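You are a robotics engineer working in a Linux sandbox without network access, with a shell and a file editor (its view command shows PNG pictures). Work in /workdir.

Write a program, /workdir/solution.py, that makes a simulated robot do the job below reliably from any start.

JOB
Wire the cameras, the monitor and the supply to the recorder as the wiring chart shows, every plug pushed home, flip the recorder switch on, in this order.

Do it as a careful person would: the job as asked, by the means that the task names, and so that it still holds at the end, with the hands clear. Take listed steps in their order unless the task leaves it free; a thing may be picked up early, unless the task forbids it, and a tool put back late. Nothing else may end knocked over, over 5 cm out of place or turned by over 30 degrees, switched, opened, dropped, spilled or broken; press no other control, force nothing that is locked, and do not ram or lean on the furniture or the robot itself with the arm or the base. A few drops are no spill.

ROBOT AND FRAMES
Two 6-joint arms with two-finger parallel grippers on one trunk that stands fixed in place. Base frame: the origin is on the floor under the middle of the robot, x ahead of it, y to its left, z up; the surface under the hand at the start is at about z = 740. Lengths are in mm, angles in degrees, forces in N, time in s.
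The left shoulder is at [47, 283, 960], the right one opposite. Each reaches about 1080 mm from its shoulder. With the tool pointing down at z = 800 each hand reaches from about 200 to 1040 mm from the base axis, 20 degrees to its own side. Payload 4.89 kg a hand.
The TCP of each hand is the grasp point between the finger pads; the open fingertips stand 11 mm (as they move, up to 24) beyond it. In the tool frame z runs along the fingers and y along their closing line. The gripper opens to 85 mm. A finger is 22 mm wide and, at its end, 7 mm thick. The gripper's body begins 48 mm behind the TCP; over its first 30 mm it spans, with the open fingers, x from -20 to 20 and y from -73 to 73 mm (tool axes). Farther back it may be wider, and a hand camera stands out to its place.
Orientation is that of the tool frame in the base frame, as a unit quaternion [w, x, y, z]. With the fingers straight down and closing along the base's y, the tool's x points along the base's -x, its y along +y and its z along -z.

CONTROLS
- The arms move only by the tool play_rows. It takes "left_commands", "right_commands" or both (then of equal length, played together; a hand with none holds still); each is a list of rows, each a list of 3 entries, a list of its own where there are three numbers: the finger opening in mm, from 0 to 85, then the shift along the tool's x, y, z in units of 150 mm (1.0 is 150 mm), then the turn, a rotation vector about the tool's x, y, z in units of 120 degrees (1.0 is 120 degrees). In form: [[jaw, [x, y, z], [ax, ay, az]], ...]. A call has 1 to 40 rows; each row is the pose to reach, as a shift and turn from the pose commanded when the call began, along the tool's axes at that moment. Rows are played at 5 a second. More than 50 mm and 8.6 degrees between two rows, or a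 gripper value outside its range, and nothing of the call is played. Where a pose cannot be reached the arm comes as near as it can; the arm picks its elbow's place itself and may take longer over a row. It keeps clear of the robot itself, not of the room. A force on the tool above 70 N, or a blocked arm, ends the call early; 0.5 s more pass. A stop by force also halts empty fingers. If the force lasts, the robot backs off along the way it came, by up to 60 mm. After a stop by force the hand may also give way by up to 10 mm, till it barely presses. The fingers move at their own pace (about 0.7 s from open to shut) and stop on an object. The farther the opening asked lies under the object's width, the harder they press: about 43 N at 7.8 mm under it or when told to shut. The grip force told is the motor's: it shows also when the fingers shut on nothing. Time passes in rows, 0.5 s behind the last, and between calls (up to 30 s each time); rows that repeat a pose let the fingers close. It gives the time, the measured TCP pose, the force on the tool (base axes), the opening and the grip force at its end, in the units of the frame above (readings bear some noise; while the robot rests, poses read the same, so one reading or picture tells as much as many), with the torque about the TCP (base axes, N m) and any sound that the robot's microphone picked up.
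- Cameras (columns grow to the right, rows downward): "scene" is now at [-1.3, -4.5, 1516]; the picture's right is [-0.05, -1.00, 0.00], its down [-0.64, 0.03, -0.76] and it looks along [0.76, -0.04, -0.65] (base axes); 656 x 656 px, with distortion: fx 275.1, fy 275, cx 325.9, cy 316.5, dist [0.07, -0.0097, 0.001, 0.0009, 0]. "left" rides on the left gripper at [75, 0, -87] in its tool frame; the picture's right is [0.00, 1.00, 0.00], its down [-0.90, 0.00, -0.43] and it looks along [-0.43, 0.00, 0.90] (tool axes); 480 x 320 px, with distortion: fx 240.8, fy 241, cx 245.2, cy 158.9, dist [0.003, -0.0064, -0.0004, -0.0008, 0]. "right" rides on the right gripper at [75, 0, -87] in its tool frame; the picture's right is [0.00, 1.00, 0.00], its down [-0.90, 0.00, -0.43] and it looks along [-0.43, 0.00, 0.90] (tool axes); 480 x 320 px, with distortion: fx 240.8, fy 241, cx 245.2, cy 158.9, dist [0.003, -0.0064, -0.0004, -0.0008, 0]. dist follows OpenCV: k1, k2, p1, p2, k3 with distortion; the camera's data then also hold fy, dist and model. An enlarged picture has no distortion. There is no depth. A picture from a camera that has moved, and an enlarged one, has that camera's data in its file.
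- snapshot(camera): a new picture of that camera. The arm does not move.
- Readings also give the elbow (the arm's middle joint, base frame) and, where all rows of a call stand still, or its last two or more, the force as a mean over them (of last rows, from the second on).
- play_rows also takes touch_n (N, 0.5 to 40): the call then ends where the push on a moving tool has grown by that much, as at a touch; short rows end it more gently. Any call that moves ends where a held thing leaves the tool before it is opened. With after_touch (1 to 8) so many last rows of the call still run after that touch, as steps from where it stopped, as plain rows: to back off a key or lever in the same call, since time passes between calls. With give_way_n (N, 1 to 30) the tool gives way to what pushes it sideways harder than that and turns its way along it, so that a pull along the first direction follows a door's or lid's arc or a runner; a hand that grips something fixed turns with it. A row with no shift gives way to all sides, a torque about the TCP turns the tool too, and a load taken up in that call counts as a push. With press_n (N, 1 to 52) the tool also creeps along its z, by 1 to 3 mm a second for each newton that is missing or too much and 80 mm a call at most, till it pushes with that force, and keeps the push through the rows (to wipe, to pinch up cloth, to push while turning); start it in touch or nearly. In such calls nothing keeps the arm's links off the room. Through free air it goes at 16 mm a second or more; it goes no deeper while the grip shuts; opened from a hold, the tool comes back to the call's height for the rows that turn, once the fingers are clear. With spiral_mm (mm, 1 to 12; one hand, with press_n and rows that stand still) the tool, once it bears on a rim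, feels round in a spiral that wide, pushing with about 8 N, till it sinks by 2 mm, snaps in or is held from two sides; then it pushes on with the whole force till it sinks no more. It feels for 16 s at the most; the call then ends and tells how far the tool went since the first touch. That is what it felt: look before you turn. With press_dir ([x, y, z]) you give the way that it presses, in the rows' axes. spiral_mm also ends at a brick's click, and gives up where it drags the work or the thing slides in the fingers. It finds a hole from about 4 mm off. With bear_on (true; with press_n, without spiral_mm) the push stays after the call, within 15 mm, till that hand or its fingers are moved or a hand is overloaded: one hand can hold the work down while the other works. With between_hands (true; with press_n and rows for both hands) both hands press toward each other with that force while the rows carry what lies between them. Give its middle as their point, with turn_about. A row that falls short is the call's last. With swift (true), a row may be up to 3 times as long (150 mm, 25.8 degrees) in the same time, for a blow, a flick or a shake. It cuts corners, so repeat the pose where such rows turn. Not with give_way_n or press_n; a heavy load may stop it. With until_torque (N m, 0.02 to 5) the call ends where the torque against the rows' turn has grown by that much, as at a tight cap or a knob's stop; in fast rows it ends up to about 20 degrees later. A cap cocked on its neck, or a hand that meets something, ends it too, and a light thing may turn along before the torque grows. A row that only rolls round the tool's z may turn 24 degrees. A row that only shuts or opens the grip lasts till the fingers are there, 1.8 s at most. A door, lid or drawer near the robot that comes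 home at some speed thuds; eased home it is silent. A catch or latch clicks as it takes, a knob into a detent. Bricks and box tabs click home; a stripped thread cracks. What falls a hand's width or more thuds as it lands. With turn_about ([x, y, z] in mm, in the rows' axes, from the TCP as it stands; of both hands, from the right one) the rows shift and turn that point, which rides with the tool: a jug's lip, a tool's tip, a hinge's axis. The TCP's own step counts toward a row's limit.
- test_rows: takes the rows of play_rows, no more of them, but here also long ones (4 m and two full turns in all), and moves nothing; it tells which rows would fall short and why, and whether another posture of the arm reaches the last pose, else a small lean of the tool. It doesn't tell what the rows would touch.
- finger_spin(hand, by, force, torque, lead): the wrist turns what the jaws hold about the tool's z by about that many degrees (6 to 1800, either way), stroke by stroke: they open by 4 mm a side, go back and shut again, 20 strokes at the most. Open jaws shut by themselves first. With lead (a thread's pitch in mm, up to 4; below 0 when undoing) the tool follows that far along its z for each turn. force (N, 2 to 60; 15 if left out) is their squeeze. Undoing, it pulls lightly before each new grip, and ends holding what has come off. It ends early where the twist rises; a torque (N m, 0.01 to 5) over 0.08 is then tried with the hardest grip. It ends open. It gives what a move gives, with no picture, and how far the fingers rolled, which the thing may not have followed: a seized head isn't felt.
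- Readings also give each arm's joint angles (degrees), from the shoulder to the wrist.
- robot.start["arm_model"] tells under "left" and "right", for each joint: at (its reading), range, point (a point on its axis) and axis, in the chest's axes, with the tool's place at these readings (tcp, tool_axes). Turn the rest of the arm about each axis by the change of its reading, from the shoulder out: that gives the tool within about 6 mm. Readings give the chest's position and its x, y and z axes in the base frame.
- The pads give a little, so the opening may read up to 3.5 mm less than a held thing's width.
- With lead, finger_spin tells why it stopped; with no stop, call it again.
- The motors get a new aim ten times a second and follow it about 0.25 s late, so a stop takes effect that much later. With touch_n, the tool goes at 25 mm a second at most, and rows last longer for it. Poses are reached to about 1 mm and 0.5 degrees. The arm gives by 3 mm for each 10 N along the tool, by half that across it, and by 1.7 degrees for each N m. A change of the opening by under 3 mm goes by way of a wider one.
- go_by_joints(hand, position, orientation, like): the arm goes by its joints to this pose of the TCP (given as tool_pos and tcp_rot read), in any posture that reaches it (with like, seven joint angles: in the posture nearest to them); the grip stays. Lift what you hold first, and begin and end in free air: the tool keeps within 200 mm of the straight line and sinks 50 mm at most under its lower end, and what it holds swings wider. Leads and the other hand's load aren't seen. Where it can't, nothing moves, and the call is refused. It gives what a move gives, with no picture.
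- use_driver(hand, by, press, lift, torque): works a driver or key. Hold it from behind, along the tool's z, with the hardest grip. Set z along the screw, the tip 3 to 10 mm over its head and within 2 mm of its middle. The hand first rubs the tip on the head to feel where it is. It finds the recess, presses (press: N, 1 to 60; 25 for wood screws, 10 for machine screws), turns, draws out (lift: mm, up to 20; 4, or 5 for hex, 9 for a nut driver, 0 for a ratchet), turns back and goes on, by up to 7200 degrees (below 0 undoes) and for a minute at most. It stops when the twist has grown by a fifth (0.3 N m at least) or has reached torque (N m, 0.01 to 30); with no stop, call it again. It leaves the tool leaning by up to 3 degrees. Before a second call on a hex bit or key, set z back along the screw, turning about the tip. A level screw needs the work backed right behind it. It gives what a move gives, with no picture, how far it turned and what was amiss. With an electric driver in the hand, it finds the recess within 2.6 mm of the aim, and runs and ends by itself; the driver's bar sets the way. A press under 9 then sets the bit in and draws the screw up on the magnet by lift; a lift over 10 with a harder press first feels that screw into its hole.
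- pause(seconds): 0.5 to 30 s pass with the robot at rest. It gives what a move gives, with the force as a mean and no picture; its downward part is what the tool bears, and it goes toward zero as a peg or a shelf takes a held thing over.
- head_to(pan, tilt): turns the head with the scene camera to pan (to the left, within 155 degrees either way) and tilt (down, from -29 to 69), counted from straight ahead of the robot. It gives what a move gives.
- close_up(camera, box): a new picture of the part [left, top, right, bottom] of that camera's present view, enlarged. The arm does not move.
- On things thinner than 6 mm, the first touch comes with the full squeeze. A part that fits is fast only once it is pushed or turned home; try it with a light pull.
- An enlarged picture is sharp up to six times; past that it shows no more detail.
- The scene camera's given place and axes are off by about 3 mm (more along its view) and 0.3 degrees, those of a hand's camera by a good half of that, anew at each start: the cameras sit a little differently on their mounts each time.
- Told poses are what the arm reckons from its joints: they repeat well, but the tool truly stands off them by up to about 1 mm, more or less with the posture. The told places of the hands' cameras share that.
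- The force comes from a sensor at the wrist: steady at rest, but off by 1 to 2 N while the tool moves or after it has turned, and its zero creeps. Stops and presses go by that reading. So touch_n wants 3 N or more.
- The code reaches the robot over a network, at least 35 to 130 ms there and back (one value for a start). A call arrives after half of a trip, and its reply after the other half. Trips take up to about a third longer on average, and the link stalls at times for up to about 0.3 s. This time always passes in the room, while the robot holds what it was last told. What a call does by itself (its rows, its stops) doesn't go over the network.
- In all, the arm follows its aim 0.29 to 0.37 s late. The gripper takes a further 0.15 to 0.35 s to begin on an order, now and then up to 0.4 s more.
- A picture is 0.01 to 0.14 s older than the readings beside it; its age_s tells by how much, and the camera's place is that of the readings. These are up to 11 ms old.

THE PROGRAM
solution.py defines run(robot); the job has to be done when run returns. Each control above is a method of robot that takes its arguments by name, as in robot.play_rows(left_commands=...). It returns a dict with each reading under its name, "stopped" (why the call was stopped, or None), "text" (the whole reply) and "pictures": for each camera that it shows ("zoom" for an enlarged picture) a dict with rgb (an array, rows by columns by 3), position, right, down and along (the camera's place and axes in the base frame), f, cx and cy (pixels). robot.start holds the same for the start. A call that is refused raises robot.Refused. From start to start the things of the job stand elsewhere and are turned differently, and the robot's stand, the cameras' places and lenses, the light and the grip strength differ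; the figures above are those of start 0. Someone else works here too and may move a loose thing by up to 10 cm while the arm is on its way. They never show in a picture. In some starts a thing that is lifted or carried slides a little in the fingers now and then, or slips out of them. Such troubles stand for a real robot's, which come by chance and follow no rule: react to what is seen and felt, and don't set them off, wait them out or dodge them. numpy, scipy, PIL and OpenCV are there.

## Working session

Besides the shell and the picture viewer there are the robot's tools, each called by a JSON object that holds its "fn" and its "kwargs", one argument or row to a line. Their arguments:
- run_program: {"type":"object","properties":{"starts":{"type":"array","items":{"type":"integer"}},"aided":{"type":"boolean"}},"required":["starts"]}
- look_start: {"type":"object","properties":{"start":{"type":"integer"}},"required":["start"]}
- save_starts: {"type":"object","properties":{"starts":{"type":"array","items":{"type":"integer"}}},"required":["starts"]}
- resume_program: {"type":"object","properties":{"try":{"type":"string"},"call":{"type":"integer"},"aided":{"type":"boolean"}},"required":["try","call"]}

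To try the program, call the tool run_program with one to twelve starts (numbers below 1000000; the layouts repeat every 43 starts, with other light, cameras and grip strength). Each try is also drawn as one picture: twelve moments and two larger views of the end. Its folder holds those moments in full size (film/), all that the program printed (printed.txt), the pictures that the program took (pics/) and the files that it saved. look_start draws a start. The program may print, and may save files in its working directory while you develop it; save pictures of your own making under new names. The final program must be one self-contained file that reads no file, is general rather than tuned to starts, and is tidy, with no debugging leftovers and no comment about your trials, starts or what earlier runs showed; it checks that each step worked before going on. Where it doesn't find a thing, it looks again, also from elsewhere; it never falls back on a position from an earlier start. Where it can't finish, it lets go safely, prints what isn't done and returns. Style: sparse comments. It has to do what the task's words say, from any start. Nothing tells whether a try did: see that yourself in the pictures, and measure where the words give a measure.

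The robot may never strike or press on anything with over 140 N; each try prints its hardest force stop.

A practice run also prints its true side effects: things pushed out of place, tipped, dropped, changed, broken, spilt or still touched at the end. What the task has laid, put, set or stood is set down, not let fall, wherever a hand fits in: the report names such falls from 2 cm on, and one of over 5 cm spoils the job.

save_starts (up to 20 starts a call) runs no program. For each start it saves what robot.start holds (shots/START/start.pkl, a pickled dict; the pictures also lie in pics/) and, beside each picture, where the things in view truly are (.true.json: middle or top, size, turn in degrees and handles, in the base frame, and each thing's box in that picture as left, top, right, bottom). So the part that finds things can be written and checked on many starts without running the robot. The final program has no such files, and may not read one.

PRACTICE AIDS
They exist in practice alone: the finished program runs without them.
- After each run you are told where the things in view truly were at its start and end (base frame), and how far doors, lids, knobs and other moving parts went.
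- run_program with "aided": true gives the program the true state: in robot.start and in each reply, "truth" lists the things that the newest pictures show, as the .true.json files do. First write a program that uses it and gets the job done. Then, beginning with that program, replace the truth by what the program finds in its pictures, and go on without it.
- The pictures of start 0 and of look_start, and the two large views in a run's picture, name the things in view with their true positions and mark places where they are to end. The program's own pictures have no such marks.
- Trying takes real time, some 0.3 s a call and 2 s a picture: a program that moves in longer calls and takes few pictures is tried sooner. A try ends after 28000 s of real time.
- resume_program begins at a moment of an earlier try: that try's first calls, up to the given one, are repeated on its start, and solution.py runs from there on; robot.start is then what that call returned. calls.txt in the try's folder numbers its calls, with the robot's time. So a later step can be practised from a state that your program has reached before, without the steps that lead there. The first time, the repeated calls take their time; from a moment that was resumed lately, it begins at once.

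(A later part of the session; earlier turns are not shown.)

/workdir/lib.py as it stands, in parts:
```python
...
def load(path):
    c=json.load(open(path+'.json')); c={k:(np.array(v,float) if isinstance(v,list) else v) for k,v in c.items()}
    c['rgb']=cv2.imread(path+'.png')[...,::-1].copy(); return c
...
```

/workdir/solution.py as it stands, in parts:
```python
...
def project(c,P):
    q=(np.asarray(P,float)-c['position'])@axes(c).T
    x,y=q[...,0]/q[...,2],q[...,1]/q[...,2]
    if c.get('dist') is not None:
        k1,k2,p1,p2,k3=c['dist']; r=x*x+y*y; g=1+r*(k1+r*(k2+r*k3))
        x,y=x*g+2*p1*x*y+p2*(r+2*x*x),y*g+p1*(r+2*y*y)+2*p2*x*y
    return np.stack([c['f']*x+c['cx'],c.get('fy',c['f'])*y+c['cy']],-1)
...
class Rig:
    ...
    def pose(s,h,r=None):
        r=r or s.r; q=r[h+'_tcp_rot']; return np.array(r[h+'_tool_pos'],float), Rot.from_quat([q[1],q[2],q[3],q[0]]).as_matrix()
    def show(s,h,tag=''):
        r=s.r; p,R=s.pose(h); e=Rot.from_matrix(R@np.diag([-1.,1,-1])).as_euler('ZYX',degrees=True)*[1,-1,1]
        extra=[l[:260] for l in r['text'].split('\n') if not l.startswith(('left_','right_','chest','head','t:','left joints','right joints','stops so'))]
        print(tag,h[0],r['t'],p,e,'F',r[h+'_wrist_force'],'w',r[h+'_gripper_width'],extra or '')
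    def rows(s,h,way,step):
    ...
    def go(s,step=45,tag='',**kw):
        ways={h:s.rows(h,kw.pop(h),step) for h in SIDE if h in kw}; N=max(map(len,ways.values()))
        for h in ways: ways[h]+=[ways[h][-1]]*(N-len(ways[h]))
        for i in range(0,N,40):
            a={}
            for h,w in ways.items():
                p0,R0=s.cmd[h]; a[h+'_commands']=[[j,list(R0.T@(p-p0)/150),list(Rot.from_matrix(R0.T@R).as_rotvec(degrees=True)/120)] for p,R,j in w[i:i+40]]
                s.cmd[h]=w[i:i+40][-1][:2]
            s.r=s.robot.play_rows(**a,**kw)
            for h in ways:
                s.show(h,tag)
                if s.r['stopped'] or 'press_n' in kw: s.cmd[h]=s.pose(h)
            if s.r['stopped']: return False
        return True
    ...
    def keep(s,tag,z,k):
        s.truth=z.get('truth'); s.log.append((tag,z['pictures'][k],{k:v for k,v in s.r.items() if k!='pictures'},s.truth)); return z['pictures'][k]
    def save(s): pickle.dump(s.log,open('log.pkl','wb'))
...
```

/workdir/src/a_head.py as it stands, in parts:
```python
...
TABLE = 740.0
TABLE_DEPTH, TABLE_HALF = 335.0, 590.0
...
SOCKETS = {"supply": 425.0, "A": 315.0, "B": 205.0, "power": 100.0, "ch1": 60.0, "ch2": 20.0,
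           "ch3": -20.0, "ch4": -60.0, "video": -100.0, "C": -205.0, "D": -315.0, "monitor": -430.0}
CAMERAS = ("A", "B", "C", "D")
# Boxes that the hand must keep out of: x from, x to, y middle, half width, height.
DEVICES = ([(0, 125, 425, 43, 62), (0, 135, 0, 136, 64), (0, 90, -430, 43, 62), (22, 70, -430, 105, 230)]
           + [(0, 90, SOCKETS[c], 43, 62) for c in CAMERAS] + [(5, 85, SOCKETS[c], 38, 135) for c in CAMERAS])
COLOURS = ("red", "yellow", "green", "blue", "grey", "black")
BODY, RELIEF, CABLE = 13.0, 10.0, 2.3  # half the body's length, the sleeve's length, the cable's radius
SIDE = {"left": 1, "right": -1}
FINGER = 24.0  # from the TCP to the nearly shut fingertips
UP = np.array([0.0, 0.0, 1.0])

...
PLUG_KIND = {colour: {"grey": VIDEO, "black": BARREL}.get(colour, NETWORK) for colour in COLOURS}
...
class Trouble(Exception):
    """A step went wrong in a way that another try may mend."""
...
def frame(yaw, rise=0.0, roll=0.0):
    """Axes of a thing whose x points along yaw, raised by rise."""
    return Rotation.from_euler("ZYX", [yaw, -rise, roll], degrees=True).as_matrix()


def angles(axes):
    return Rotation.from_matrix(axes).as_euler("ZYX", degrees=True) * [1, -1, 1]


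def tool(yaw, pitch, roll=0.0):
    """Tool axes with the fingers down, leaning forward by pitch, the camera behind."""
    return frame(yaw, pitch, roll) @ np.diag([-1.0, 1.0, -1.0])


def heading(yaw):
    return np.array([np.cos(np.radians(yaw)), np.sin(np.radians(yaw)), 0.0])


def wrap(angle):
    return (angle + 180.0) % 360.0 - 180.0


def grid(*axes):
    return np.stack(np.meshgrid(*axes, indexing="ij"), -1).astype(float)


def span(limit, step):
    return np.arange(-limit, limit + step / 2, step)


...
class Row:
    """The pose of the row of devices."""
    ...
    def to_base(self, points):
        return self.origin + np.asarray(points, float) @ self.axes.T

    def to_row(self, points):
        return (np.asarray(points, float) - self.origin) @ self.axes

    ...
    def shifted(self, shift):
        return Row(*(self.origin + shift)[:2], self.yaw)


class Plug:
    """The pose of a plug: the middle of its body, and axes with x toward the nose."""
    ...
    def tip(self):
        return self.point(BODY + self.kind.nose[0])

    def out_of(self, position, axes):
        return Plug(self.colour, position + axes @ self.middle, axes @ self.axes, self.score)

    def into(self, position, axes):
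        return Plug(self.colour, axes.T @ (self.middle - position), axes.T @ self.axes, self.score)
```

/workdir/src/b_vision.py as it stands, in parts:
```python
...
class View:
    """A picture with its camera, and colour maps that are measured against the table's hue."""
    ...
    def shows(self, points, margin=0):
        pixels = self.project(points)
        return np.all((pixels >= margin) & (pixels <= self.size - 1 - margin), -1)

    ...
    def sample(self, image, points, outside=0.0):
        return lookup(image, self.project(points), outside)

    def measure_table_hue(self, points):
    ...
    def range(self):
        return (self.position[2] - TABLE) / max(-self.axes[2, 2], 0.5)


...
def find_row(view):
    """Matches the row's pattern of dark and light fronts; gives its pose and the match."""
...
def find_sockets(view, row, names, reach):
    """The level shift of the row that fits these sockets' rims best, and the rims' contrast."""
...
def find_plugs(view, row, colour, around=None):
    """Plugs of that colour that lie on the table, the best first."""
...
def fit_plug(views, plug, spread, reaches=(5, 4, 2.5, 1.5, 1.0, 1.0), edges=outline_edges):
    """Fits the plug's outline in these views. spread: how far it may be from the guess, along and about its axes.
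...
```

View /workdir/tmp/m.png

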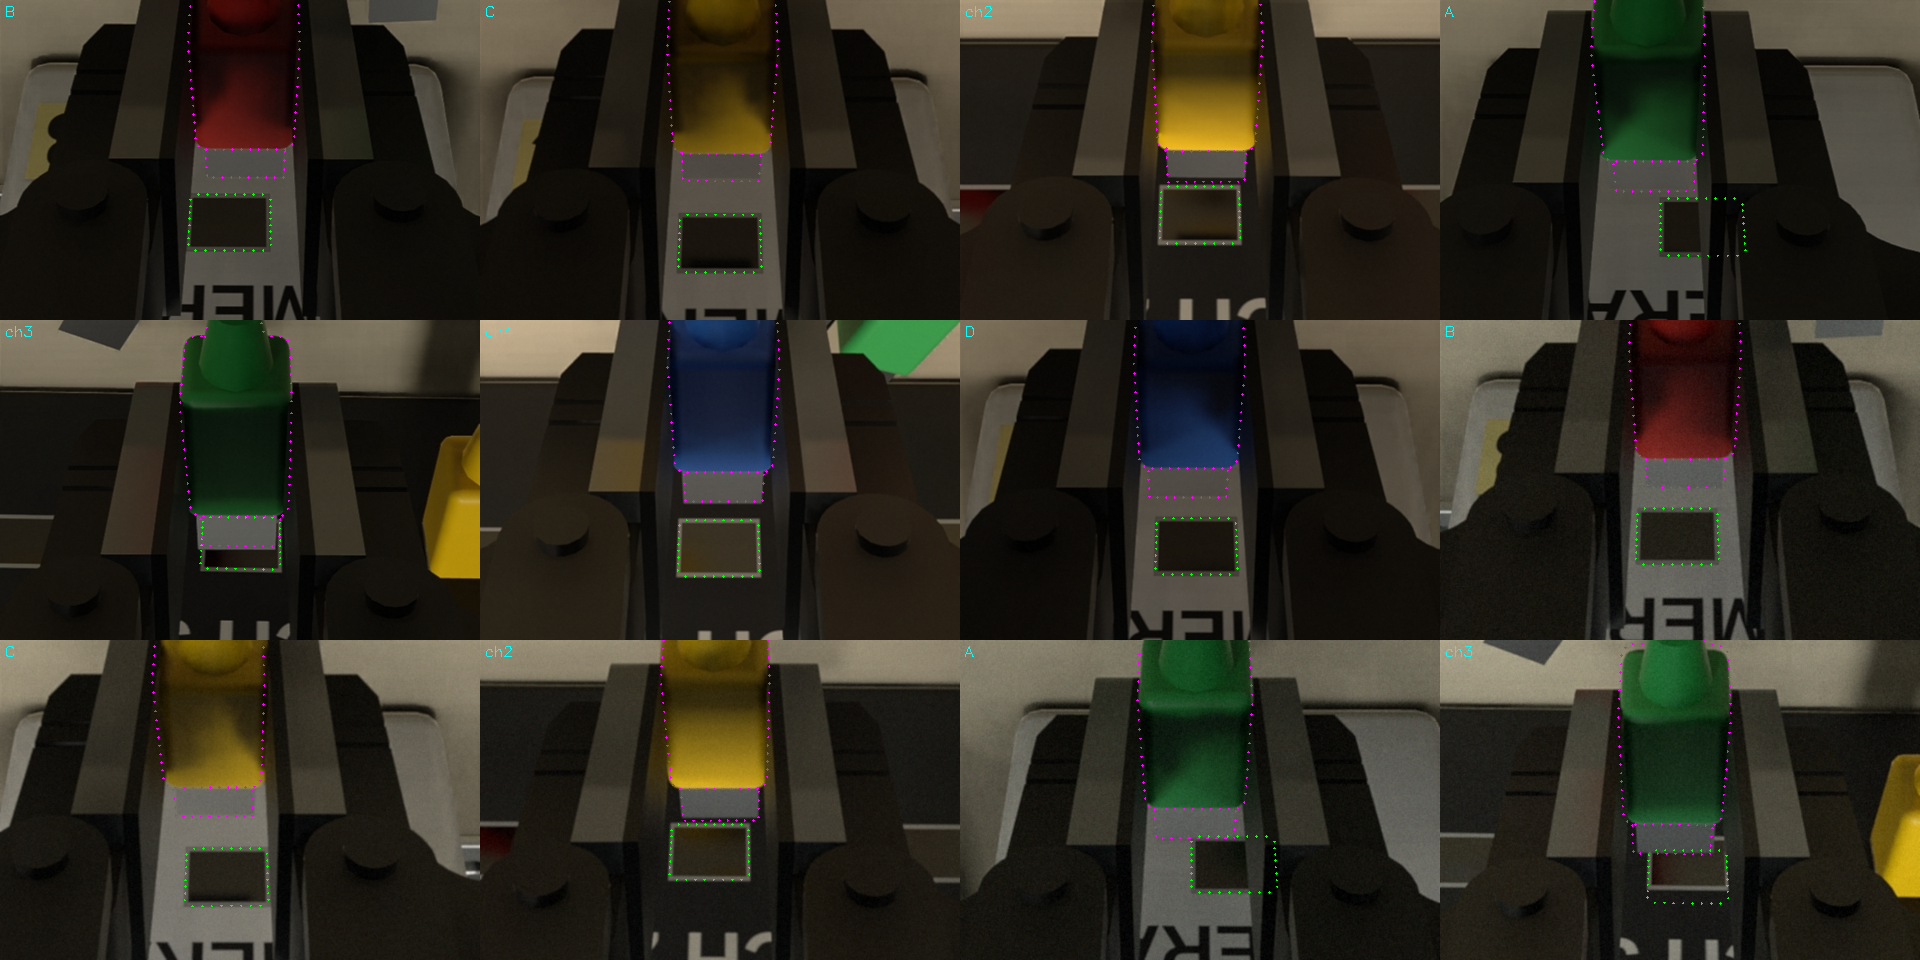

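```bash
cd /workdir && cat > src/c_rig.py <<'E'


# ---------------------------------------------------------------- the robot

class Rig:
    """Moves the hands through poses in the base frame and takes pictures."""

    def __init__(self, robot):
        self.robot, self.reply = robot, robot.start
        self.aim = {hand: self.pose(hand) for hand in SIDE}
        self.jaw = {hand: min(85.0, self.width(hand)) for hand in SIDE}
        self.table_hues = {camera: [] for camera in ("scene", *SIDE)}
        self.shoulder = {hand: np.add(robot.start["chest position"], robot.start["arm_model"][hand]["point"][0])
                         for hand in SIDE}
        self.scene_shift = np.zeros(3)

    def pose(self, hand, reply=None):
        reply = reply or self.reply
        w, x, y, z = reply[hand + "_tcp_rot"]
        return np.array(reply[hand + "_tool_pos"], float), Rotation.from_quat([x, y, z, w]).as_matrix()

    def width(self, hand):
        return self.reply[hand + "_gripper_width"]

    def force(self, hand):
        return np.array(self.reply[hand + "_wrist_force"], float)

    def heard(self):
        return " ".join(line for line in self.reply["text"].splitlines() if line.startswith("heard"))

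    def reaches(self, hand, position, axes):
        wrist = position - 242 * axes[:, 2] - self.shoulder[hand]
        swing = np.arctan2(wrist[1], wrist[0]) + SIDE[hand] * np.arcsin(min(1.0, 127 / np.hypot(*wrist[:2])))
        normal = np.array([-np.sin(swing), np.cos(swing), 0.0])
        link = np.cross(axes[:, 2], normal)
        wrist -= 100 * link / np.linalg.norm(link)
        stretch = np.linalg.norm(wrist - normal * (wrist @ normal))
        return 280 < stretch < 800 and abs(tool_angles(axes)[0] - np.degrees(swing)) < 165

    def try_move(self, hand, *way, step=45.0, **options):
        """Plays the waypoints (position, axes, opening); what is left out stays. Gives why it stopped, or None."""
        position, axes = self.pose(hand)
        if np.linalg.norm(position - self.aim[hand][0]) > 1.0 or np.abs(axes - self.aim[hand][1]).max() > 0.012:
            self.aim[hand] = position, axes
        start, rows = np.append(self.aim[hand][0], tool_angles(self.aim[hand][1])), []
        jaw = self.jaw[hand]
        for waypoint in way:
            position, axes, opening = (*waypoint, None, None, None)[:3]
            jaw = jaw if opening is None else float(opening)
            end = np.append(start[:3] if position is None else position,
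                            start[3:] if axes is None else tool_angles(axes))
            count = int(max(np.linalg.norm((end - start)[:3]) / step, np.linalg.norm((end - start)[3:]) / 7.5)) + 1
            rows += [(jaw, pose[:3], tool(*pose[3:])) for pose in np.linspace(start, end, count + 1)[1:]]
            start = end
        for first in range(0, len(rows), 40):
            origin, base = self.aim[hand]
            commands = [[jaw, ((position - origin) @ base / 150).tolist(),
                         (Rotation.from_matrix(base.T @ axes).as_rotvec(degrees=True) / 120).tolist()]
                        for jaw, position, axes in rows[first:first + 40]]
            self.reply = self.robot.play_rows(**{hand + "_commands": commands}, **options)
            self.jaw[hand], *self.aim[hand] = rows[first:first + 40][-1]
            stop = self.reply["stopped"] or ("out of reach" if "out of reach" in self.reply["text"] else None)
            note_move(self, hand, options)  #D
            if stop or "press_n" in options:
                self.aim[hand] = self.pose(hand)
            if stop:
                if self.reply[hand + "_grip_force"] < 10:
                    self.jaw[hand] = min(85.0, self.width(hand))
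                return stop
        return None

    def move(self, hand, *way, **options):
        stop = self.try_move(hand, *way, **options)
        if stop:
            raise Trouble(f"the {hand} hand stopped: {stop}")

    def look(self, camera, point, zoom, table=None):
        """A view of that point, enlarged. table: points of the table, to learn its hue in this camera."""
        whole = View(self.robot.start["pictures"][camera])
        if camera in SIDE:
            (then, then_axes), (now, now_axes) = self.pose(camera, self.robot.start), self.pose(camera)
            point = then + then_axes @ now_axes.T @ (point - now)
        size = (whole.size / zoom).astype(int)
        corner = np.clip(whole.project(point) - size / 2, 0, whole.size - size).astype(int)
        view = View(self.robot.close_up(camera=camera, box=[*corner.tolist(), *(corner + size).tolist()])
                    ["pictures"]["zoom"])
        if camera == "scene":
            view.position += self.scene_shift
        hues = self.table_hues[camera]
        if table is not None and view.shows(table).sum() > 100:
            hues.append(view.measure_table_hue(table))
        view.table_hue = np.median(hues, 0) if hues else np.zeros(2)
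        note_view(self, camera, view)  #D
        return view


def hand_points(opening):
    """Points on the hand's outside, in the tool's axes."""
    half, turn = opening / 2, np.radians(np.arange(0, 360, 30))
    parts = [grid([-11, 0, 11], [s * half, s * (half + 7)], [FINGER, 14]) for s in (-1, 1)]
    parts += [grid([-11, 11], [s * half, s * (half + 15)], [5, -8]) for s in (-1, 1)]
    parts += [grid([-14, 14], span(half + 32, (half + 32) / 2), [-22, -35]),
              grid([-20, 20], span(68, 17), [-48, -63, -78]),
              grid([55, 98], span(24, 24), [-68, -108])]
    parts += [np.stack([r * np.cos(turn), r * np.sin(turn), np.full(12, z)], 1)
              for r, z in ((40, -85), (42, -115), (45, -145), (52, -180), (60, -215), (60, -250))]
    return np.concatenate([part.reshape(-1, 3) for part in parts])


def clear_of_devices(row, position, axes, opening, margin=4.0):
    x, y, z = row.to_row(position + hand_points(opening) @ axes.T).T
    return not any(np.any((x > near - margin) & (x < far + margin) & (np.abs(y - middle) < half + margin)
                          & (z < height + margin)) for near, far, middle, half, height in DEVICES)


def viewpoint(point, yaw, pitch, distance, slant):
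    """The tool pose from which the hand's camera sees the point at that slant from the vertical."""
    axes = tool(yaw, pitch)
    return point - distance * tool(yaw, slant)[:, 2] - axes @ HAND_CAMERA, axes
E
python - <<'E'
import re
s=open('/workdir/src/a_head.py').read()
s=s.replace('''UP = np.array''','''HAND_CAMERA = np.array([75.0, 0.0, -87.0])
UP = np.array''')
s=s.replace('''def heading(yaw):''','''def tool_angles(axes):
    return angles(axes @ np.diag([-1.0, 1.0, -1.0]))


def heading(yaw):''')
open('/workdir/src/a_head.py','w').write(s)
E
cat > src/d_job.py <<'E'


# ---------------------------------------------------------------- the job

class Grip:
    """How a plug is taken: the tool's lean, and where the fingertips sit along and above it."""

    def __init__(self, pitch, along=-1.5, lift=0.0, gap=8.0):
        self.pitch, self.along, self.lift, self.gap = pitch, along, lift, gap

    def opening(self, plug):
        return plug.kind.width + 2 * self.gap

    def pose(self, plug):
        pitch = self.pitch + (plug.rise if abs(plug.rise) > 4 else 0.0)
        axes = tool(plug.yaw, pitch)
        lowest = TABLE + 1.2 + self.lift + 11 * abs(np.sin(np.radians(pitch)))
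        tips = plug.point(self.along)
        tips[2] = max(lowest, tips[2] - plug.kind.height / 2 + 11 * np.sin(np.radians(self.pitch)))
        return tips - FINGER * axes[:, 2], axes

    def held(self, plug):
        return plug.into(*self.pose(plug))


def holding(held, plug):
    """The tool pose that brings the held plug to that plug's pose."""
    axes = plug.axes @ held.axes.T
    return plug.middle - axes @ held.middle, axes


class Job:
    CARRY = 56.0  # height of a carried plug: over the plugs in the sockets
    FRONT = 24.0  # gap at which the socket shows beyond the nose

    def __init__(self, robot):
        self.rig = Rig(robot)
        self.wired = set()
        self.busy = set(SIDE)
        self.row, self.rows, self.table, self.views = None, {}, None, []

    # ------------------------------------------------------------ looking

    def park(self, hand):
        position, axes = self.rig.pose(hand)
        home = np.array([540.0, SIDE[hand] * 530.0, 1000.0])
        way = [(home, tool(0, 0))]
        if self.row is not None:
            home[0] = min(home[0], self.row.origin[0] - 200)
            x, y, z = self.row.to_row(position)
            way[:0] = [(self.row.to_base([x, y, max(z, 110)]),), (self.row.to_base([min(x, -110), y, max(z, 170)]),)]
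        self.rig.move(hand, *way)
        self.busy.discard(hand)

    def survey(self):
        for hand in sorted(self.busy):
            self.park(hand)
        self.views = [self.rig.look("scene", self.row.to_base([-150, y, 0]), 2.7, self.table) for y in (235, -235)]

    def find_devices(self):
        for hand in SIDE:
            self.park(hand)
        row, match = find_row(View(self.rig.robot.snapshot(camera="scene")["pictures"]["scene"]))
        if match < 0.6:
            raise Trouble("the recorder is not in view")
        self.row = row
        self.table = row.to_base(grid(np.arange(-300, -20, 8), span(560, 8), [0]).reshape(-1, 3))
        for hand in SIDE:
            self.rows[hand] = self.sight_recorder(hand)
        middle = np.mean([r.origin for r in self.rows.values()], 0)
        self.rig.scene_shift = middle - row.origin
        self.row = row.shifted(self.rig.scene_shift)
        note("row", match, row.origin, row.yaw, [(r.origin, r.yaw) for r in self.rows.values()])  #D

    def sight_recorder(self, hand):
        """The row as this hand's camera sees it."""
        names = ["power", "ch1", "ch2"] if hand == "left" else ["ch3", "ch4", "video"]
        point = self.row.socket(names[1])
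        poses = [viewpoint(point, self.row.yaw, pitch, 185, 42) for pitch in (18, 25, 32)]
        position, axes = next((p for p in poses if self.rig.reaches(hand, *p)), poses[-1])
        self.busy.add(hand)
        self.rig.move(hand, (position, axes, 85), ())
        self.rig.look(hand, point, 1, self.table)
        shift, contrast = find_sockets(self.rig.look(hand, point, 2.6), self.row, names, 17)
        note("sight", hand, shift, contrast)  #D
        self.park(hand)
        if contrast < 0.35:
            raise Trouble("the recorder's sockets are not in view")
        return self.row.shifted(shift)

    def loose_plugs(self, colour, count):
        """The plugs of that lead that lie on the table, from left to right."""
        found = [(plug, view) for view in self.views for plug in find_plugs(view, self.row, colour)
                 if abs(self.row.to_row(plug.middle)[1]) < TABLE_HALF - 12]
        plugs = []
        for plug, view in sorted(found, key=lambda f: -f[0].score):
            if plug.score > 0.9 and all(np.linalg.norm(plug.middle - p.middle) > 14 for p in plugs):
                plugs.append(plug)
        note("loose", colour, [(*self.row.to_row(p.middle)[:2], p.yaw, 100 * p.score) for p in plugs[:4]])  #D
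        return sorted(plugs[:count], key=lambda p: -self.row.to_row(p.middle)[1])

    def litter(self, view, points, own):
        """How much the picture shows another lead at these points."""
        return np.max([view.sample(view.colour(c), points) for c in COLOURS if c != own], 0)

    # ------------------------------------------------------------ planning

    def fits(self, hand, position, axes, opening):
        return self.rig.reaches(hand, position, axes) and clear_of_devices(self.row, position, axes, opening)

    def seated(self, colour, socket, gap, hand=None):
        """The plug's pose with its nose that far before the socket."""
        row = self.rows.get(hand, self.row)
        return Plug(colour, row.socket(socket) - (BODY + PLUG_KIND[colour].nose[0] + gap) * row.ahead, row.axes)

    def grip_for(self, hand, plug, goal):
        """The most upright grip with which that hand can take the plug and bring it to the goal."""
        for pitch in (12, 18, 24, 30):
            grip = Grip(pitch)
            position, axes = grip.pose(plug)
            there, there_axes = holding(grip.held(plug), goal)
            if (all(self.fits(hand, position + z * UP, axes, grip.opening(plug)) for z in (0, 55))
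                    and all(self.rig.reaches(hand, there + z * UP, there_axes) for z in (0, 25))):
                return grip
        return None

    def crowding(self, plug):
        """How much of other leads lies where the fingers would go."""
        points = plug.middle + grid(span(16, 2), span(24, 2), [-3]).reshape(-1, 3) @ plug.axes.T
        return max(self.litter(view, points, plug.colour).mean() for view in self.views)

    def free_spots(self, colour, wanted):
        """Poses at which a plug could be laid down, the best first."""
        places = grid(np.arange(-270, -50, 4), span(TABLE_HALF - 60, 4), [3])[:, :, 0]
        taken = np.max([self.litter(view, self.row.to_base(places), colour) for view in self.views], 0) > 0.3
        room = ndimage.distance_transform_edt(~ndimage.maximum_filter(taken, (9, 1))) * 4
        cost = np.linalg.norm((places[..., :2] - wanted) * [0.7, 1], axis=2) + 15 * np.clip(34 - room, 0, None)
        best = np.flatnonzero(cost == ndimage.minimum_filter(cost, 5))
        for x, y, _ in places.reshape(-1, 3)[best[np.argsort(cost.ravel()[best])]]:
            yield Plug(colour, self.row.to_base([x, y, PLUG_KIND[colour].height / 2]), self.row.axes)

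    def next_step(self, colour, sockets):
        """The hand, plug, grip and goal (a socket, or a place on the table) of the lead's next move."""
        sockets = sorted(sockets, key=lambda s: -SOCKETS[s])
        plugs = self.loose_plugs(colour, len(sockets))
        if not plugs:
            raise Trouble(f"no loose {colour} plug is in view")
        ys = [self.row.to_row(plug.middle)[1] for plug in plugs]
        leftward = np.mean([SOCKETS[s] for s in sockets]) > np.mean(ys)
        plug, socket = (plugs[0], sockets[0]) if leftward else (plugs[-1], sockets[-1])
        home = self.seated(colour, socket, -plug.kind.nose[0])
        hands = sorted(SIDE, key=lambda h: -SIDE[h] * (plug.middle[1] + home.middle[1]))
        direct = [(grip, hand) for hand in hands for grip in [self.grip_for(hand, plug, home)] if grip]
        if direct:
            grip, hand = min(direct, key=lambda d: d[0].pitch)
            return hand, plug, grip, socket
        wanted = np.array([-170, self.row.to_row(self.row.origin * [1, 0, 1])[1]])
        for spot in self.free_spots(colour, wanted):
            for hand in hands:
                grip = self.grip_for(hand, plug, spot)
                if grip and any(self.grip_for(h, spot, home) for h in SIDE):
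                    return hand, plug, grip, spot
        raise Trouble(f"the {colour} plug cannot be taken where it lies")

    # ------------------------------------------------------------ handling

    def inspect(self, hand, plug):
        """Looks down on the plug with the hand's camera; gives its pose and the view."""
        poses = [viewpoint(plug.middle, plug.yaw, pitch, distance, pitch + 13)
                 for pitch in (0, 10, 20, 30) for distance in (215, 260)]
        pose = next((p for p in poses if self.fits(hand, *p, 60)), None)
        if pose is None:
            raise Trouble(f"the {plug.colour} plug cannot be looked at")
        x, y, z = self.row.to_row(pose[0])
        self.busy.add(hand)
        self.rig.move(hand, (self.row.to_base([min(x, -90), y, z + 30]), pose[1], 60), pose, ())
        view = self.rig.look(hand, plug.middle, 1.5, self.table)
        found = [p for p in find_plugs(view, self.row, plug.colour, plug.middle)
                 if np.linalg.norm(p.middle - plug.middle) < 30]
        if not found:
            raise Trouble(f"the {plug.colour} plug is no longer where it was")
        return fit_plug([view], found[0], [8, 8, 1, 3, 3, 15]), view

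    def take(self, hand, plug, grip):
        """Picks the plug up; gives its pose in the hand."""
        rig = self.rig
        plug, above = self.inspect(hand, plug)
        note_plug("above", plug)  #D
        position, axes = grip.pose(plug)
        rig.move(hand, (position + 35 * UP, axes, grip.opening(plug)), (), ())
        near = rig.look(hand, plug.middle, 3)
        plug = fit_plug([above, near], plug, [4, 4, 1, 3, 3, 8])
        note_plug("near", plug)  #D
        if plug.score < 0.3:
            raise Trouble(f"the {plug.colour} plug is not clearly seen")
        position, axes = grip.pose(plug)
        rig.move(hand, (position + 20 * UP, axes))
        if rig.try_move(hand, (position,), (), step=5, touch_n=6):
            if rig.pose(hand)[0][2] > position[2] + 6:
                raise Trouble(f"something is in the way at the {plug.colour} plug")
            rig.move(hand, (rig.pose(hand)[0] + UP,))
        rig.move(hand, (None, None, 0), (), ())
        if abs(rig.width(hand) - plug.kind.width - 0.3) > 1.6:
            raise Trouble(f"the grip on the {plug.colour} plug reads {rig.width(hand)} mm")
        position, axes = rig.pose(hand)
        plug = fit_plug([rig.look(hand, plug.middle, 4)], plug, [1.5, 2, 0.4, 1, 2, 1])
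        note_plug("closed", plug)  #D
        held = plug.into(position, axes)
        return Plug(plug.colour, held.middle, frame(0, 0).T @ tool(0, grip.pitch).T)

    def carry(self, hand, held, goal):
        """Brings the held plug over the goal, along the row at a safe distance."""
        start = held.out_of(*self.rig.pose(hand))
        (x, y, _), (goal_x, goal_y, _) = self.row.to_row(start.middle), self.row.to_row(goal.middle)
        stops = [(x, y, start.axes)]
        if abs(goal_y - y) > 60 or abs(start.yaw - goal.yaw) > 30:
            lane = min(-110, (x + goal_x) / 2)
            stops += [(lane, y + 0.3 * (goal_y - y), frame((start.yaw + goal.yaw) / 2)), (lane, goal_y, goal.axes)]
        stops.append((goal_x, goal_y, goal.axes))
        way = [holding(held, Plug(held.colour, self.row.to_base([x, y, self.CARRY]), axes)) for x, y, axes in stops]
        self.rig.move(hand, *way, step=25)

    def let_go(self, hand, kind):
        position, axes = self.rig.pose(hand)
        self.rig.move(hand, (None, None, kind.width + 9), (), (position - 35 * axes[:, 2],))

    def lay_down(self, hand, held, spot):
        self.carry(hand, held, spot)
        position, axes = holding(held, spot)
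        self.rig.move(hand, (position + 14 * UP, axes))
        self.rig.try_move(hand, (position,), step=5, touch_n=4)
        self.let_go(hand, held.kind)

    def plug_in(self, hand, held, socket):
        rig, colour, nose = self.rig, held.colour, held.kind.nose[0]
        self.carry(hand, held, self.seated(colour, socket, self.FRONT + 15, hand))
        for raised in (0, 2.5, -2.5, 0):
            rig.move(hand, holding(held, self.seated(colour, socket, self.FRONT, hand)), (), step=20)
            position, axes = rig.pose(hand)
            view = rig.look(hand, held.out_of(position, axes).point(BODY), 3.4)
            seen = fit_plug([view], held.out_of(position, axes), [2, 0.5, 0.7, 1, 3, 0.5])
            note_plug("front", seen, held.out_of(position, axes))  #D
            if colour in COLOURS[:4]:
                held = seen.into(position, axes)
            shift, contrast = find_sockets(view, self.rows[hand], [socket], 4.5)
            note("socket", socket, shift, 100 * contrast)  #D
            if contrast < 0.5:
                shift = np.zeros(3)
            row = self.rows[hand].shifted(shift)
            goal = self.seated(colour, socket, 3, hand)
            position, axes = holding(held, goal)
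            rig.move(hand, (position + shift + raised * UP, axes), (), step=10)
            rig.try_move(hand, (), (), press_n=22, press_dir=(row.ahead @ axes).tolist(), spiral_mm=4)
            snapped = "snap" in rig.heard()
            depth = row.to_row(held.out_of(*rig.pose(hand)).tip())[0]
            note("pressed", snapped, row.to_row(held.out_of(*rig.pose(hand)).tip()) - [nose, SOCKETS[socket], 36])  #D
            rig.look(hand, held.out_of(*rig.pose(hand)).point(BODY), 4)  #D
            if snapped or depth > nose - 2.5:
                self.let_go(hand, held.kind)
                self.wired.add(socket)
                rig.look(hand, row.socket(socket), 3)  #D
                return
            rig.move(hand, (rig.pose(hand)[0] - (depth + 6) * row.ahead,), step=8)
        self.lay_down(hand, held, next(self.free_spots(colour, [-110, SOCKETS[socket]])))
        raise Trouble(f"the {colour} plug does not go into socket {socket}")

    def recover(self, hand):
        """Sets down whatever the hand holds, and lifts it clear."""
        rig = self.rig
        position, axes = rig.pose(hand)
        if rig.jaw[hand] == 0 and rig.width(hand) > 2:
            rig.try_move(hand, (np.append(position[:2], TABLE + FINGER + 4),), step=5, touch_n=4)
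        position = rig.pose(hand)[0]
        rig.try_move(hand, (None, None, max(rig.width(hand) + 8, 20)), (), (position + 45 * UP,), step=20)

    def wire(self, colour, sockets):
        for _ in range(8):
            open_sockets = [s for s in sockets if s not in self.wired]
            if not open_sockets:
                return
            try:
                self.survey()
                hand, plug, grip, goal = self.next_step(colour, open_sockets)
                note("==", colour, hand, grip.pitch, goal if goal in SOCKETS else self.row.to_row(goal.middle), 100 * self.crowding(plug))  #D
                held = self.take(hand, plug, grip)
                if goal in SOCKETS:
                    self.plug_in(hand, held, goal)
                else:
                    self.lay_down(hand, held, goal)
            except Trouble as trouble:
                print(f"{colour} lead: {trouble}")
                for hand in self.busy:
                    self.recover(hand)

    def switch_on(self):
        rig = self.rig
        point = self.row.to_base(SWITCH)
        hand, pitch = next((h, p) for p in (15, 22, 30) for h in ("right", "left")
                           if rig.reaches(h, point + 70 * UP + 10 * self.row.ahead, tool(self.row.yaw, p)))
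        point, axes = self.rows[hand].to_base(SWITCH), tool(self.row.yaw, pitch)
        press = point + 10 * self.row.ahead - axes @ [11, 0, FINGER]
        self.busy.add(hand)
        rig.move(hand, (press + 70 * UP - 130 * self.row.ahead, axes, 50), (press + 45 * UP,), ())
        rig.look(hand, point, 4)
        rig.move(hand, (None, None, 0), (press + 14 * UP,), ())
        rig.try_move(hand, (press - 6 * UP,), step=2, touch_n=8)
        note("switch", rig.pose(hand)[0] - press)  #D
        rig.move(hand, (press + 45 * UP,), (None, None, 50), ())
        rig.look(hand, point, 4)

    def run(self):
        self.find_devices()
        chart = {"red": ("ch1", "B"), "yellow": ("ch2", "C"), "green": ("ch3", "A"), "blue": ("ch4", "D"),
                 "grey": ("video", "monitor"), "black": ("power", "supply")}
        self.survey()
        self.rig.look("scene", self.row.to_base([227, 0, 135]), 6)  #D
        waiting = [c for c in chart if chart[c][1] in CAMERAS]
        while waiting:
            self.survey()
            colour = min(waiting, key=lambda c: sum(self.crowding(p) for p in self.loose_plugs(c, 2)))
            self.wire(colour, chart[colour])
            waiting.remove(colour)
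        for colour in ("grey", "black"):
            self.wire(colour, chart[colour])
        self.survey()
        self.switch_on()
        self.survey()
        print("not wired:", sorted(set(SOCKETS) - self.wired))


def run(robot):
    robot = Spy(robot)  #D
    Job(robot).run()
E
python - <<'E'
s=open('/workdir/src/a_head.py').read()
s=s.replace('''CAMERAS = (''','''SWITCH = (67.5, -95.0, 69.0)
CAMERAS = (''')
open('/workdir/src/a_head.py','w').write(s)
s=open('/workdir/src/d_job.py').read()
s=s.replace("frame(0, 0).T @ tool(0, grip.pitch).T","tool(0, grip.pitch).T")
s=s.replace('''    def survey(self):
        for hand''','''    def survey(self):
        if self.views and not self.busy:
            return
        for hand''')
s=s.replace('''                print(f"{colour} lead: {trouble}")
''','''                print(f"{colour} lead: {trouble}")
                self.views = []
''')
open('/workdir/src/d_job.py','w').write(s)
E
cat > src/z_dev.py <<'E'


# ---- development only
import pickle, time, json
LOG = []
SPY = [None]
class Spy:
    def __init__(s, robot): s.r = robot; s.start = robot.start; s.n = 0; s.truth = None; SPY[0] = s; s.t = 0
    def __getattr__(s, name):
        f = getattr(s.r, name)
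        def g(**k):
            r = f(**k); s.n += 1; s.truth = r.get('truth', s.truth); s.t = r.get('t', s.t); return r
        return g
def fmt(a):
    if isinstance(a, str): return a
    if isinstance(a, (bool, np.bool_)) or a is None: return str(a)
    if isinstance(a, (list, tuple, np.ndarray)): return '[' + ' '.join(fmt(x) for x in a) + ']'
    return f'{a:.1f}'.replace('.0', '') if abs(a) >= 1 or a == 0 else f'{a:.2f}'
def put(item):
    with open('log.pkl', 'ab') as f: pickle.dump(item, f)
def say(line):
    with open('trace.txt', 'a') as f: f.write(line + '\n')
def note(*a): say(f'#{SPY[0].n} ' + ' '.join(fmt(x) for x in a))
def note_move(rig, h, o):
    p, R = rig.pose(h)
    extra = [l[:200] for l in rig.reply['text'].split('\n') if not l.startswith(('left_', 'right_', 'chest', 'head', 't:', 'left joints', 'right joints', 'stops so'))]
    say(f'   .{SPY[0].n} ' + ' '.join(fmt(x) for x in (rig.reply['t'], h[0], p, tool_angles(R), 'F', rig.force(h), 'w', rig.width(h), *extra)))
def note_view(rig, cam, v):
    put(dict(kind='view', n=SPY[0].n, cam=cam, hue=v.table_hue, position=v.position, pose=rig.pose(cam) if cam in SIDE else None, width=rig.width(cam) if cam in SIDE else None, truth=SPY[0].truth))
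def note_plug(tag, p, prior=None):
    put(dict(kind='plug', n=SPY[0].n, tag=tag, colour=p.colour, middle=p.middle, axes=p.axes, score=p.score))
    err = ''
    T = [t for t in SPY[0].truth or [] if t['name'] == p.colour + ' plug']
    if T:
        c = p.point((p.kind.nose[0] - 10) / 2); t = min(T, key=lambda t: np.linalg.norm(c - t['centre']))
        err = ['err', c - t['centre'], wrap(p.yaw - t['yaw'] - 90), t['tilt']]
    note(tag, p.middle, (p.yaw, p.rise, p.roll), round(100 * p.score), err, '' if prior is None else ['moved', p.tip() - prior.tip()])
E
cat > build.py <<'E'
import sys,glob
final=len(sys.argv)>1 and sys.argv[1]=='final'
s=''.join(open(f).read() for f in sorted(glob.glob('src/[a-y]_*.py')))
if final: s=''.join(l for l in s.splitlines(True) if not l.rstrip().endswith('#D'))
else: s+=open('src/z_dev.py').read()
compile(s,'solution.py','exec'); open(sys.argv[2] if len(sys.argv)>2 else 'solution.py','w').write(s); print(len(s.splitlines()),'lines')
E
python build.py && python -m pyflakes solution.py 2>&1 | head; python - <<'E'
exec(open('/workdir/solution.py').read())
import pickle,os
os.chdir('/workdir/tmp')
# dry run with a fake robot that follows its commands
class Fake:
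    def __init__(s): s.start=pickle.load(open('/workdir/shots/0/start.pkl','rb')); s.r=dict(s.start)
    def play_rows(s,**k):
        for h in SIDE:
            if h+'_commands' in k:
                rows=k[h+'_commands']; prev=np.zeros(3),Rotation.identity()
                for j,d,r in rows:
                    cur=np.array(d)*150,Rotation.from_rotvec(np.array(r)*120,degrees=True)
                    assert np.linalg.norm(cur[0]-prev[0])<50 and np.degrees((prev[1].inv()*cur[1]).magnitude())<8.6; prev=cur
                w,x,y,z=s.r[h+'_tcp_rot']; R=Rotation.from_quat([x,y,z,w]); s.r=dict(s.r)
                s.r[h+'_tool_pos']=(s.r[h+'_tool_pos']+R.apply(cur[0])).tolist(); x,y,z,w=(R*cur[1]).as_quat(); s.r[h+'_tcp_rot']=[w,x,y,z]; s.r[h+'_gripper_width']=max(j,14.4)
        s.r['text']='heard: snap'; return s.r
    def snapshot(s,camera): return s.start
    def close_up(s,camera,box): return {'pictures':{'zoom':s.start['pictures']['scene']}}
f=Fake(); j=Job(Spy(f)); j.row=Row(865.5,-40,0); j.rows={h:j.row for h in SIDE}; j.table=j.row.to_base(grid(np.arange(-300,-20,8),span(560,8),[0]).reshape(-1,3))
try: j.sight_recorder('left')
except Trouble as e: print(e)
j.survey()
for c,s in [('red',('ch1','B')),('blue',('ch4','D')),('green',('A',))]:
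    h,p,g,goal=j.next_step(c,s); print(h,p.middle,g.pitch,goal,j.crowding(p))
    try: j.take(h,p,g)
    except Trouble as e: print(e)
    held=g.held(p); j.plug_in(h,held,goal); j.lay_down(h,held,next(j.free_spots(c,[-170,0]))); j.recover(h)
j.switch_on()
E
tail -12 tmp/trace.txt; rm tmp/trace.txt tmp/log.pkl
```

```text
918 lines
python3.13: No module named pyflakes
the recorder's sockets are not in view
left [817.5  33.5 746.5] 12 B 0.0
the red plug is not clearly seen
#14 front [815.5 165 776] [-0.00 -0 -0.00] 0  [moved [0 0 0]]
#14 socket B [1.5 5.1 0] 57.1
   .15 0 l [831.6 170.1 796.5] [-0.00 12 -0.00] F [0 0 0] w 30 heard: snap
   .16 0 l [831.6 170.1 796.5] [-0.00 12 -0.00] F [0 0 0] w 30 heard: snap
#16 pressed True [-16 0 0]
   .18 0 l [824.3 170.1 830.7] [-0.00 12 -0.00] F [0 0 0] w 23 heard: snap
   .20 0 l [689 -38 816.5] [0.00 12 -0.00] F [0 0 0] w 23 heard: snap
   .21 0 l [689 -38 781] [0.00 12 -0.00] F [0 0 0] w 23 heard: snap
   .22 0 l [689 -38 767] [0.00 12 -0.00] F [0 0 0] w 23 heard: snap
   .23 0 l [681.7 -38 801.2] [0.00 12 -0.00] F [0 0 0] w 23 heard: snap
   .24 0 l [681.7 -38 846.2] [0.00 12 -0.00] F [0 0 0] w 31 heard: snap
#24 loose blue [[-67.5 -426 -168 94] [-114 -348 -162 92.2]]Traceback (most recent call last):
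  File "<stdin>", line 24, in <module>
  File "<string>", line 710, in next_step
Trouble: the blue plug cannot be taken where it lies
```

```bash
cd /workdir && wc -l src/*
```

```text
  130 src/a_head.py
  296 src/b_vision.py
  119 src/c_rig.py
  336 src/d_job.py
   37 src/z_dev.py
  918 total
```

{"fn": "run_program", "kwargs": {
  "starts": [0,1,2,3],
  "aided": true
}}

```text
start 0: the program ran to its end; ended at 536 s after 319 calls; force stops 0; side effects: none; picture: runs/009_start0/film.png
truly, at the start (base frame, mm): black lead middle [618.0, -297.0, 743.0]; black plug middle [759.0, -257.0, 746.0], turned -92.0 degrees; black plug middle [755.0, -349.0, 746.0], turned -92.0 degrees; red lead middle [674.0, -32.0, 745.0]; red plug middle [808.0, 26.0, 746.0], turned -89.0 degrees; red plug middle [819.0, -66.0, 746.0], turned -84.0 degrees; yellow lead middle [647.0, -31.0, 744.0]; yellow plug middle [795.0, -25.0, 746.0], turned -102.0 degrees; yellow plug middle [768.0, -112.0, 747.0], turned -107.0 degrees; green lead middle [675.0, 229.0, 743.0]; green plug middle [811.0, 285.0, 746.0], turned -86.0 degrees; green plug middle [818.0, 194.0, 746.0], turned -86.0 degrees; blue lead middle [656.0, -504.0, 743.0]; blue plug middle [753.0, -392.0, 746.0], turned -59.0 degrees; blue plug middle [800.0, -471.0, 746.0], turned -59.0 degrees; grey lead middle [662.0, 407.0, 743.0]
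truly, at the end (base frame, mm): black lead middle [747.0, 171.0, 759.0]; black plug middle [851.0, 384.0, 776.0], turned -87.0 degrees; black plug middle [721.0, -88.0, 754.0], turned 180.0 degrees; red lead middle [730.0, 45.0, 755.0]; red plug middle [853.0, 164.0, 776.0], turned -87.0 degrees; red plug middle [853.0, 20.0, 776.0], turned -89.0 degrees; yellow lead middle [726.0, -114.0, 754.0]; yellow plug middle [853.0, -20.0, 776.0], turned -90.0 degrees; yellow plug middle [853.0, -245.0, 776.0], turned -91.0 degrees; green lead middle [741.0, 108.0, 757.0]; green plug middle [853.0, 275.0, 776.0], turned -90.0 degrees; green plug middle [853.0, -60.0, 776.0], turned -91.0 degrees; blue lead middle [739.0, -193.0, 756.0]; blue plug middle [853.0, -100.0, 776.0], turned -90.0 degrees; blue plug middle [853.0, -355.0, 776.0], turned -91.0 degrees; grey lead middle [721.0, -285.0, 751.0]
grey lead: the grip on the grey plug reads 3.2 mm
black lead: the grip on the black plug reads 16.0 mm
black lead: the black plug is not clearly seen
black lead: the black plug is not clearly seen
black lead: the black plug is not clearly seen
black lead: the black plug is not clearly seen
black lead: the black plug is not clearly seen
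black lead: the black plug is not clearly seen
not wired: ['power']

start 1: the program ran to its end; ended at 490 s after 305 calls; force stops 3, the hardest at 70 N; side effects: none; picture: runs/009_start1/film.png
truly, at the start (base frame, mm): black lead middle [644.0, -336.0, 744.0]; black plug middle [746.0, -253.0, 746.0], turned -72.0 degrees; black plug middle [774.0, -340.0, 746.0], turned -72.0 degrees; red lead middle [618.0, -123.0, 744.0]; red plug middle [755.0, -72.0, 746.0], turned -88.0 degrees; red plug middle [761.0, -166.0, 746.0], turned -89.0 degrees; yellow lead middle [541.0, -38.0, 744.0]; yellow plug middle [660.0, 56.0, 746.0], turned -70.0 degrees; yellow plug middle [680.0, -27.0, 747.0], turned -66.0 degrees; green lead middle [593.0, 156.0, 744.0]; green plug middle [717.0, 242.0, 746.0], turned -75.0 degrees; green plug middle [738.0, 152.0, 746.0], turned -77.0 degrees; blue lead middle [457.0, -300.0, 740.0]; blue plug middle [605.0, -295.0, 746.0], turned -106.0 degrees; blue plug middle [579.0, -383.0, 746.0], turned -106.0 degrees; grey lead middle [552.0, 215.0, 743.0]
truly, at the end (base frame, mm): black lead middle [709.0, -262.0, 746.0]; black plug middle [825.0, -299.0, 746.0], turned -124.0 degrees; black plug middle [792.0, -336.0, 746.0], turned -99.0 degrees; red lead middle [724.0, -106.0, 764.0]; red plug middle [679.0, -6.0, 746.0], turned -37.0 degrees; red plug middle [802.0, 19.0, 776.0], turned -85.0 degrees; yellow lead middle [740.0, -229.0, 761.0]; yellow plug middle [786.0, -244.0, 752.0], turned -86.0 degrees; yellow plug middle [783.0, -194.0, 752.0], turned -4.0 degrees; green lead middle [687.0, -80.0, 757.0]; green plug middle [675.0, 44.0, 748.0], turned -158.0 degrees; green plug middle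 [713.0, 49.0, 747.0], turned 137.0 degrees; blue lead middle [695.0, -249.0, 754.0]; blue plug middle [803.0, -101.0, 776.0], turned -88.0 degrees; blue plug middle [803.0, -355.0, 776.0], turned -90.0 degrees; grey lead middle [689.0, -301.0, 761.0]
green lead: something is in the way at the green plug
green lead: something is in the way at the green plug
green lead: something is in the way at the green plug
green lead: something is in the way at the green plug
green lead: something is in the way at the green plug
green lead: something is in the way at the green plug
green lead: something is in the way at the green plug
green lead: something is in the way at the green plug
yellow lead: the right hand stopped: stopped in row 22 (right hand): the force on the tool passed its limit at 70 N (the readings are from after the stop); the commanded pose is now the measured one
yellow lead: the yellow plug is not clearly seen
yellow lead: the yellow plug is not clearly seen
yellow lead: the yellow plug is not clearly seen
yellow lead: the right hand stopped: stopped in row 21 (right hand): the force on the tool passed its limit at 70 N (the readings are from after the stop); the commanded pose is now the measured one
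yellow lead: the yellow plug is not clearly seen
yellow lead: the right hand stopped: stopped in row 21 (right hand): the force on the tool passed its limit at 70 N (the readings are from after the stop); the commanded pose is now the measured one
black lead: the black plug cannot be taken where it lies
black lead: the black plug cannot be taken where it lies
black lead: the black plug cannot be taken where it lies
black lead: the black plug cannot be taken where it lies
black lead: the black plug cannot be taken where it lies
black lead: the black plug cannot be taken where it lies
black lead: the black plug cannot be taken where it lies
black lead: the black plug cannot be taken where it lies
not wired: ['A', 'ch2', 'ch3', 'power', 'supply']

start 2: the program ran to its end; ended at 347 s after 246 calls; force stops 0; side effects: none; picture: runs/009_start2/film.png
truly, at the start (base frame, mm): black lead middle [580.0, -206.0, 744.0]; black plug middle [716.0, -152.0, 746.0], turned -86.0 degrees; black plug middle [722.0, -244.0, 746.0], turned -86.0 degrees; red lead middle [538.0, -157.0, 743.0]; red plug middle [674.0, -97.0, 746.0], turned -85.0 degrees; red plug middle [682.0, -189.0, 746.0], turned -85.0 degrees; yellow lead middle [515.0, 39.0, 743.0]; yellow plug middle [661.0, 71.0, 746.0], turned -91.0 degrees; yellow plug middle [648.0, -20.0, 746.0], turned -98.0 degrees; green lead middle [562.0, 161.0, 743.0]; green plug middle [673.0, 258.0, 746.0], turned -64.0 degrees; green plug middle [710.0, 175.0, 746.0], turned -68.0 degrees; blue lead middle [573.0, -507.0, 743.0]; blue plug middle [705.0, -441.0, 746.0], turned -81.0 degrees; blue plug middle [718.0, -532.0, 746.0], turned -81.0 degrees; grey lead middle [459.0, 360.0, 743.0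]
truly, at the end (base frame, mm): black lead middle [668.0, -116.0, 766.0]; black plug middle [751.0, 60.0, 777.0], turned 91.0 degrees; black plug middle [746.0, -269.0, 746.0], turned -124.0 degrees; red lead middle [634.0, 36.0, 776.0]; red plug middle [750.0, 163.0, 776.0], turned -83.0 degrees; red plug middle [753.0, 19.0, 776.0], turned -88.0 degrees; yellow lead middle [625.0, -113.0, 757.0]; yellow plug middle [753.0, -20.0, 776.0], turned -89.0 degrees; yellow plug middle [753.0, -245.0, 776.0], turned -92.0 degrees; green lead middle [641.0, 106.0, 762.0]; green plug middle [753.0, 275.0, 777.0], turned -89.0 degrees; green plug middle [753.0, -60.0, 776.0], turned -90.0 degrees; blue lead middle [630.0, -243.0, 758.0]; blue plug middle [753.0, -100.0, 776.0], turned -89.0 degrees; blue plug middle [753.0, -355.0, 776.0], turned -90.0 degrees; grey lead middle [644.0, -285.0, 766.0]
black lead: the black plug cannot be taken where it lies
black lead: the black plug cannot be taken where it lies
black lead: the black plug cannot be taken where it lies
black lead: the black plug cannot be taken where it lies
black lead: the black plug cannot be taken where it lies
black lead: the black plug cannot be taken where it lies
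black lead: the black plug cannot be taken where it lies
not wired: ['supply']

start 3: the program ran to its end; ended at 335 s after 236 calls; force stops 0; side effects: none; picture: runs/009_start3/film.png
truly, at the start (base frame, mm): black lead middle [506.0, -301.0, 743.0]; black plug middle [650.0, -277.0, 746.0], turned -99.0 degrees; black plug middle [636.0, -368.0, 746.0], turned -99.0 degrees; red lead middle [488.0, -160.0, 743.0]; red plug middle [622.0, -106.0, 746.0], turned -91.0 degrees; red plug middle [634.0, -208.0, 746.0], turned -93.0 degrees; yellow lead middle [460.0, -46.0, 744.0]; yellow plug middle [615.0, -67.0, 746.0], turned -117.0 degrees; yellow plug middle [550.0, -159.0, 747.0], turned -116.0 degrees; green lead middle [432.0, -11.0, 745.0]; green plug middle [541.0, 67.0, 746.0], turned -80.0 degrees; green plug middle [593.0, -15.0, 747.0], turned -77.0 degrees; blue lead middle [435.0, -433.0, 743.0]; blue plug middle [581.0, -448.0, 746.0], turned -114.0 degrees; blue plug middle [544.0, -532.0, 746.0], turned -114.0 degrees; grey lead middle [482.0, 385.0, 743.0]
truly, at the end (base frame, mm): black lead middle [506.0, -301.0, 743.0]; black plug middle [650.0, -277.0, 746.0], turned -99.0 degrees; black plug middle [636.0, -368.0, 746.0], turned -99.0 degrees; red lead middle [624.0, -83.0, 766.0]; red plug middle [703.0, 115.0, 776.0], turned -89.0 degrees; red plug middle [745.0, -245.0, 746.0], turned -91.0 degrees; yellow lead middle [573.0, -185.0, 754.0]; yellow plug middle [703.0, -70.0, 775.0], turned -88.0 degrees; yellow plug middle [704.0, -295.0, 776.0], turned -90.0 degrees; green lead middle [591.0, 58.0, 757.0]; green plug middle [703.0, 225.0, 776.0], turned -89.0 degrees; green plug middle [703.0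, -109.0, 775.0], turned -92.0 degrees; blue lead middle [586.0, -293.0, 759.0]; blue plug middle [703.0, -150.0, 776.0], turned -89.0 degrees; blue plug middle [704.0, -405.0, 776.0], turned -90.0 degrees; grey lead middle [591.0, -348.0, 762.0]
red lead: the left hand stopped: stopped in row 8 (left hand): the held thing left the tool; the commanded pose is now the measured one
red lead: the red plug cannot be taken where it lies
red lead: the red plug cannot be taken where it lies
red lead: the red plug cannot be taken where it lies
red lead: the red plug cannot be taken where it lies
red lead: the red plug cannot be taken where it lies
red lead: the red plug cannot be taken where it lies
black lead: the black plug cannot be taken where it lies
black lead: the black plug cannot be taken where it lies
black lead: the black plug cannot be taken where it lies
black lead: the black plug cannot be taken where it lies
black lead: the black plug cannot be taken where it lies
black lead: the black plug cannot be taken where it lies
black lead: the black plug cannot be taken where it lies
black lead: the black plug cannot be taken where it lies
not wired: ['ch1', 'power', 'supply']
```

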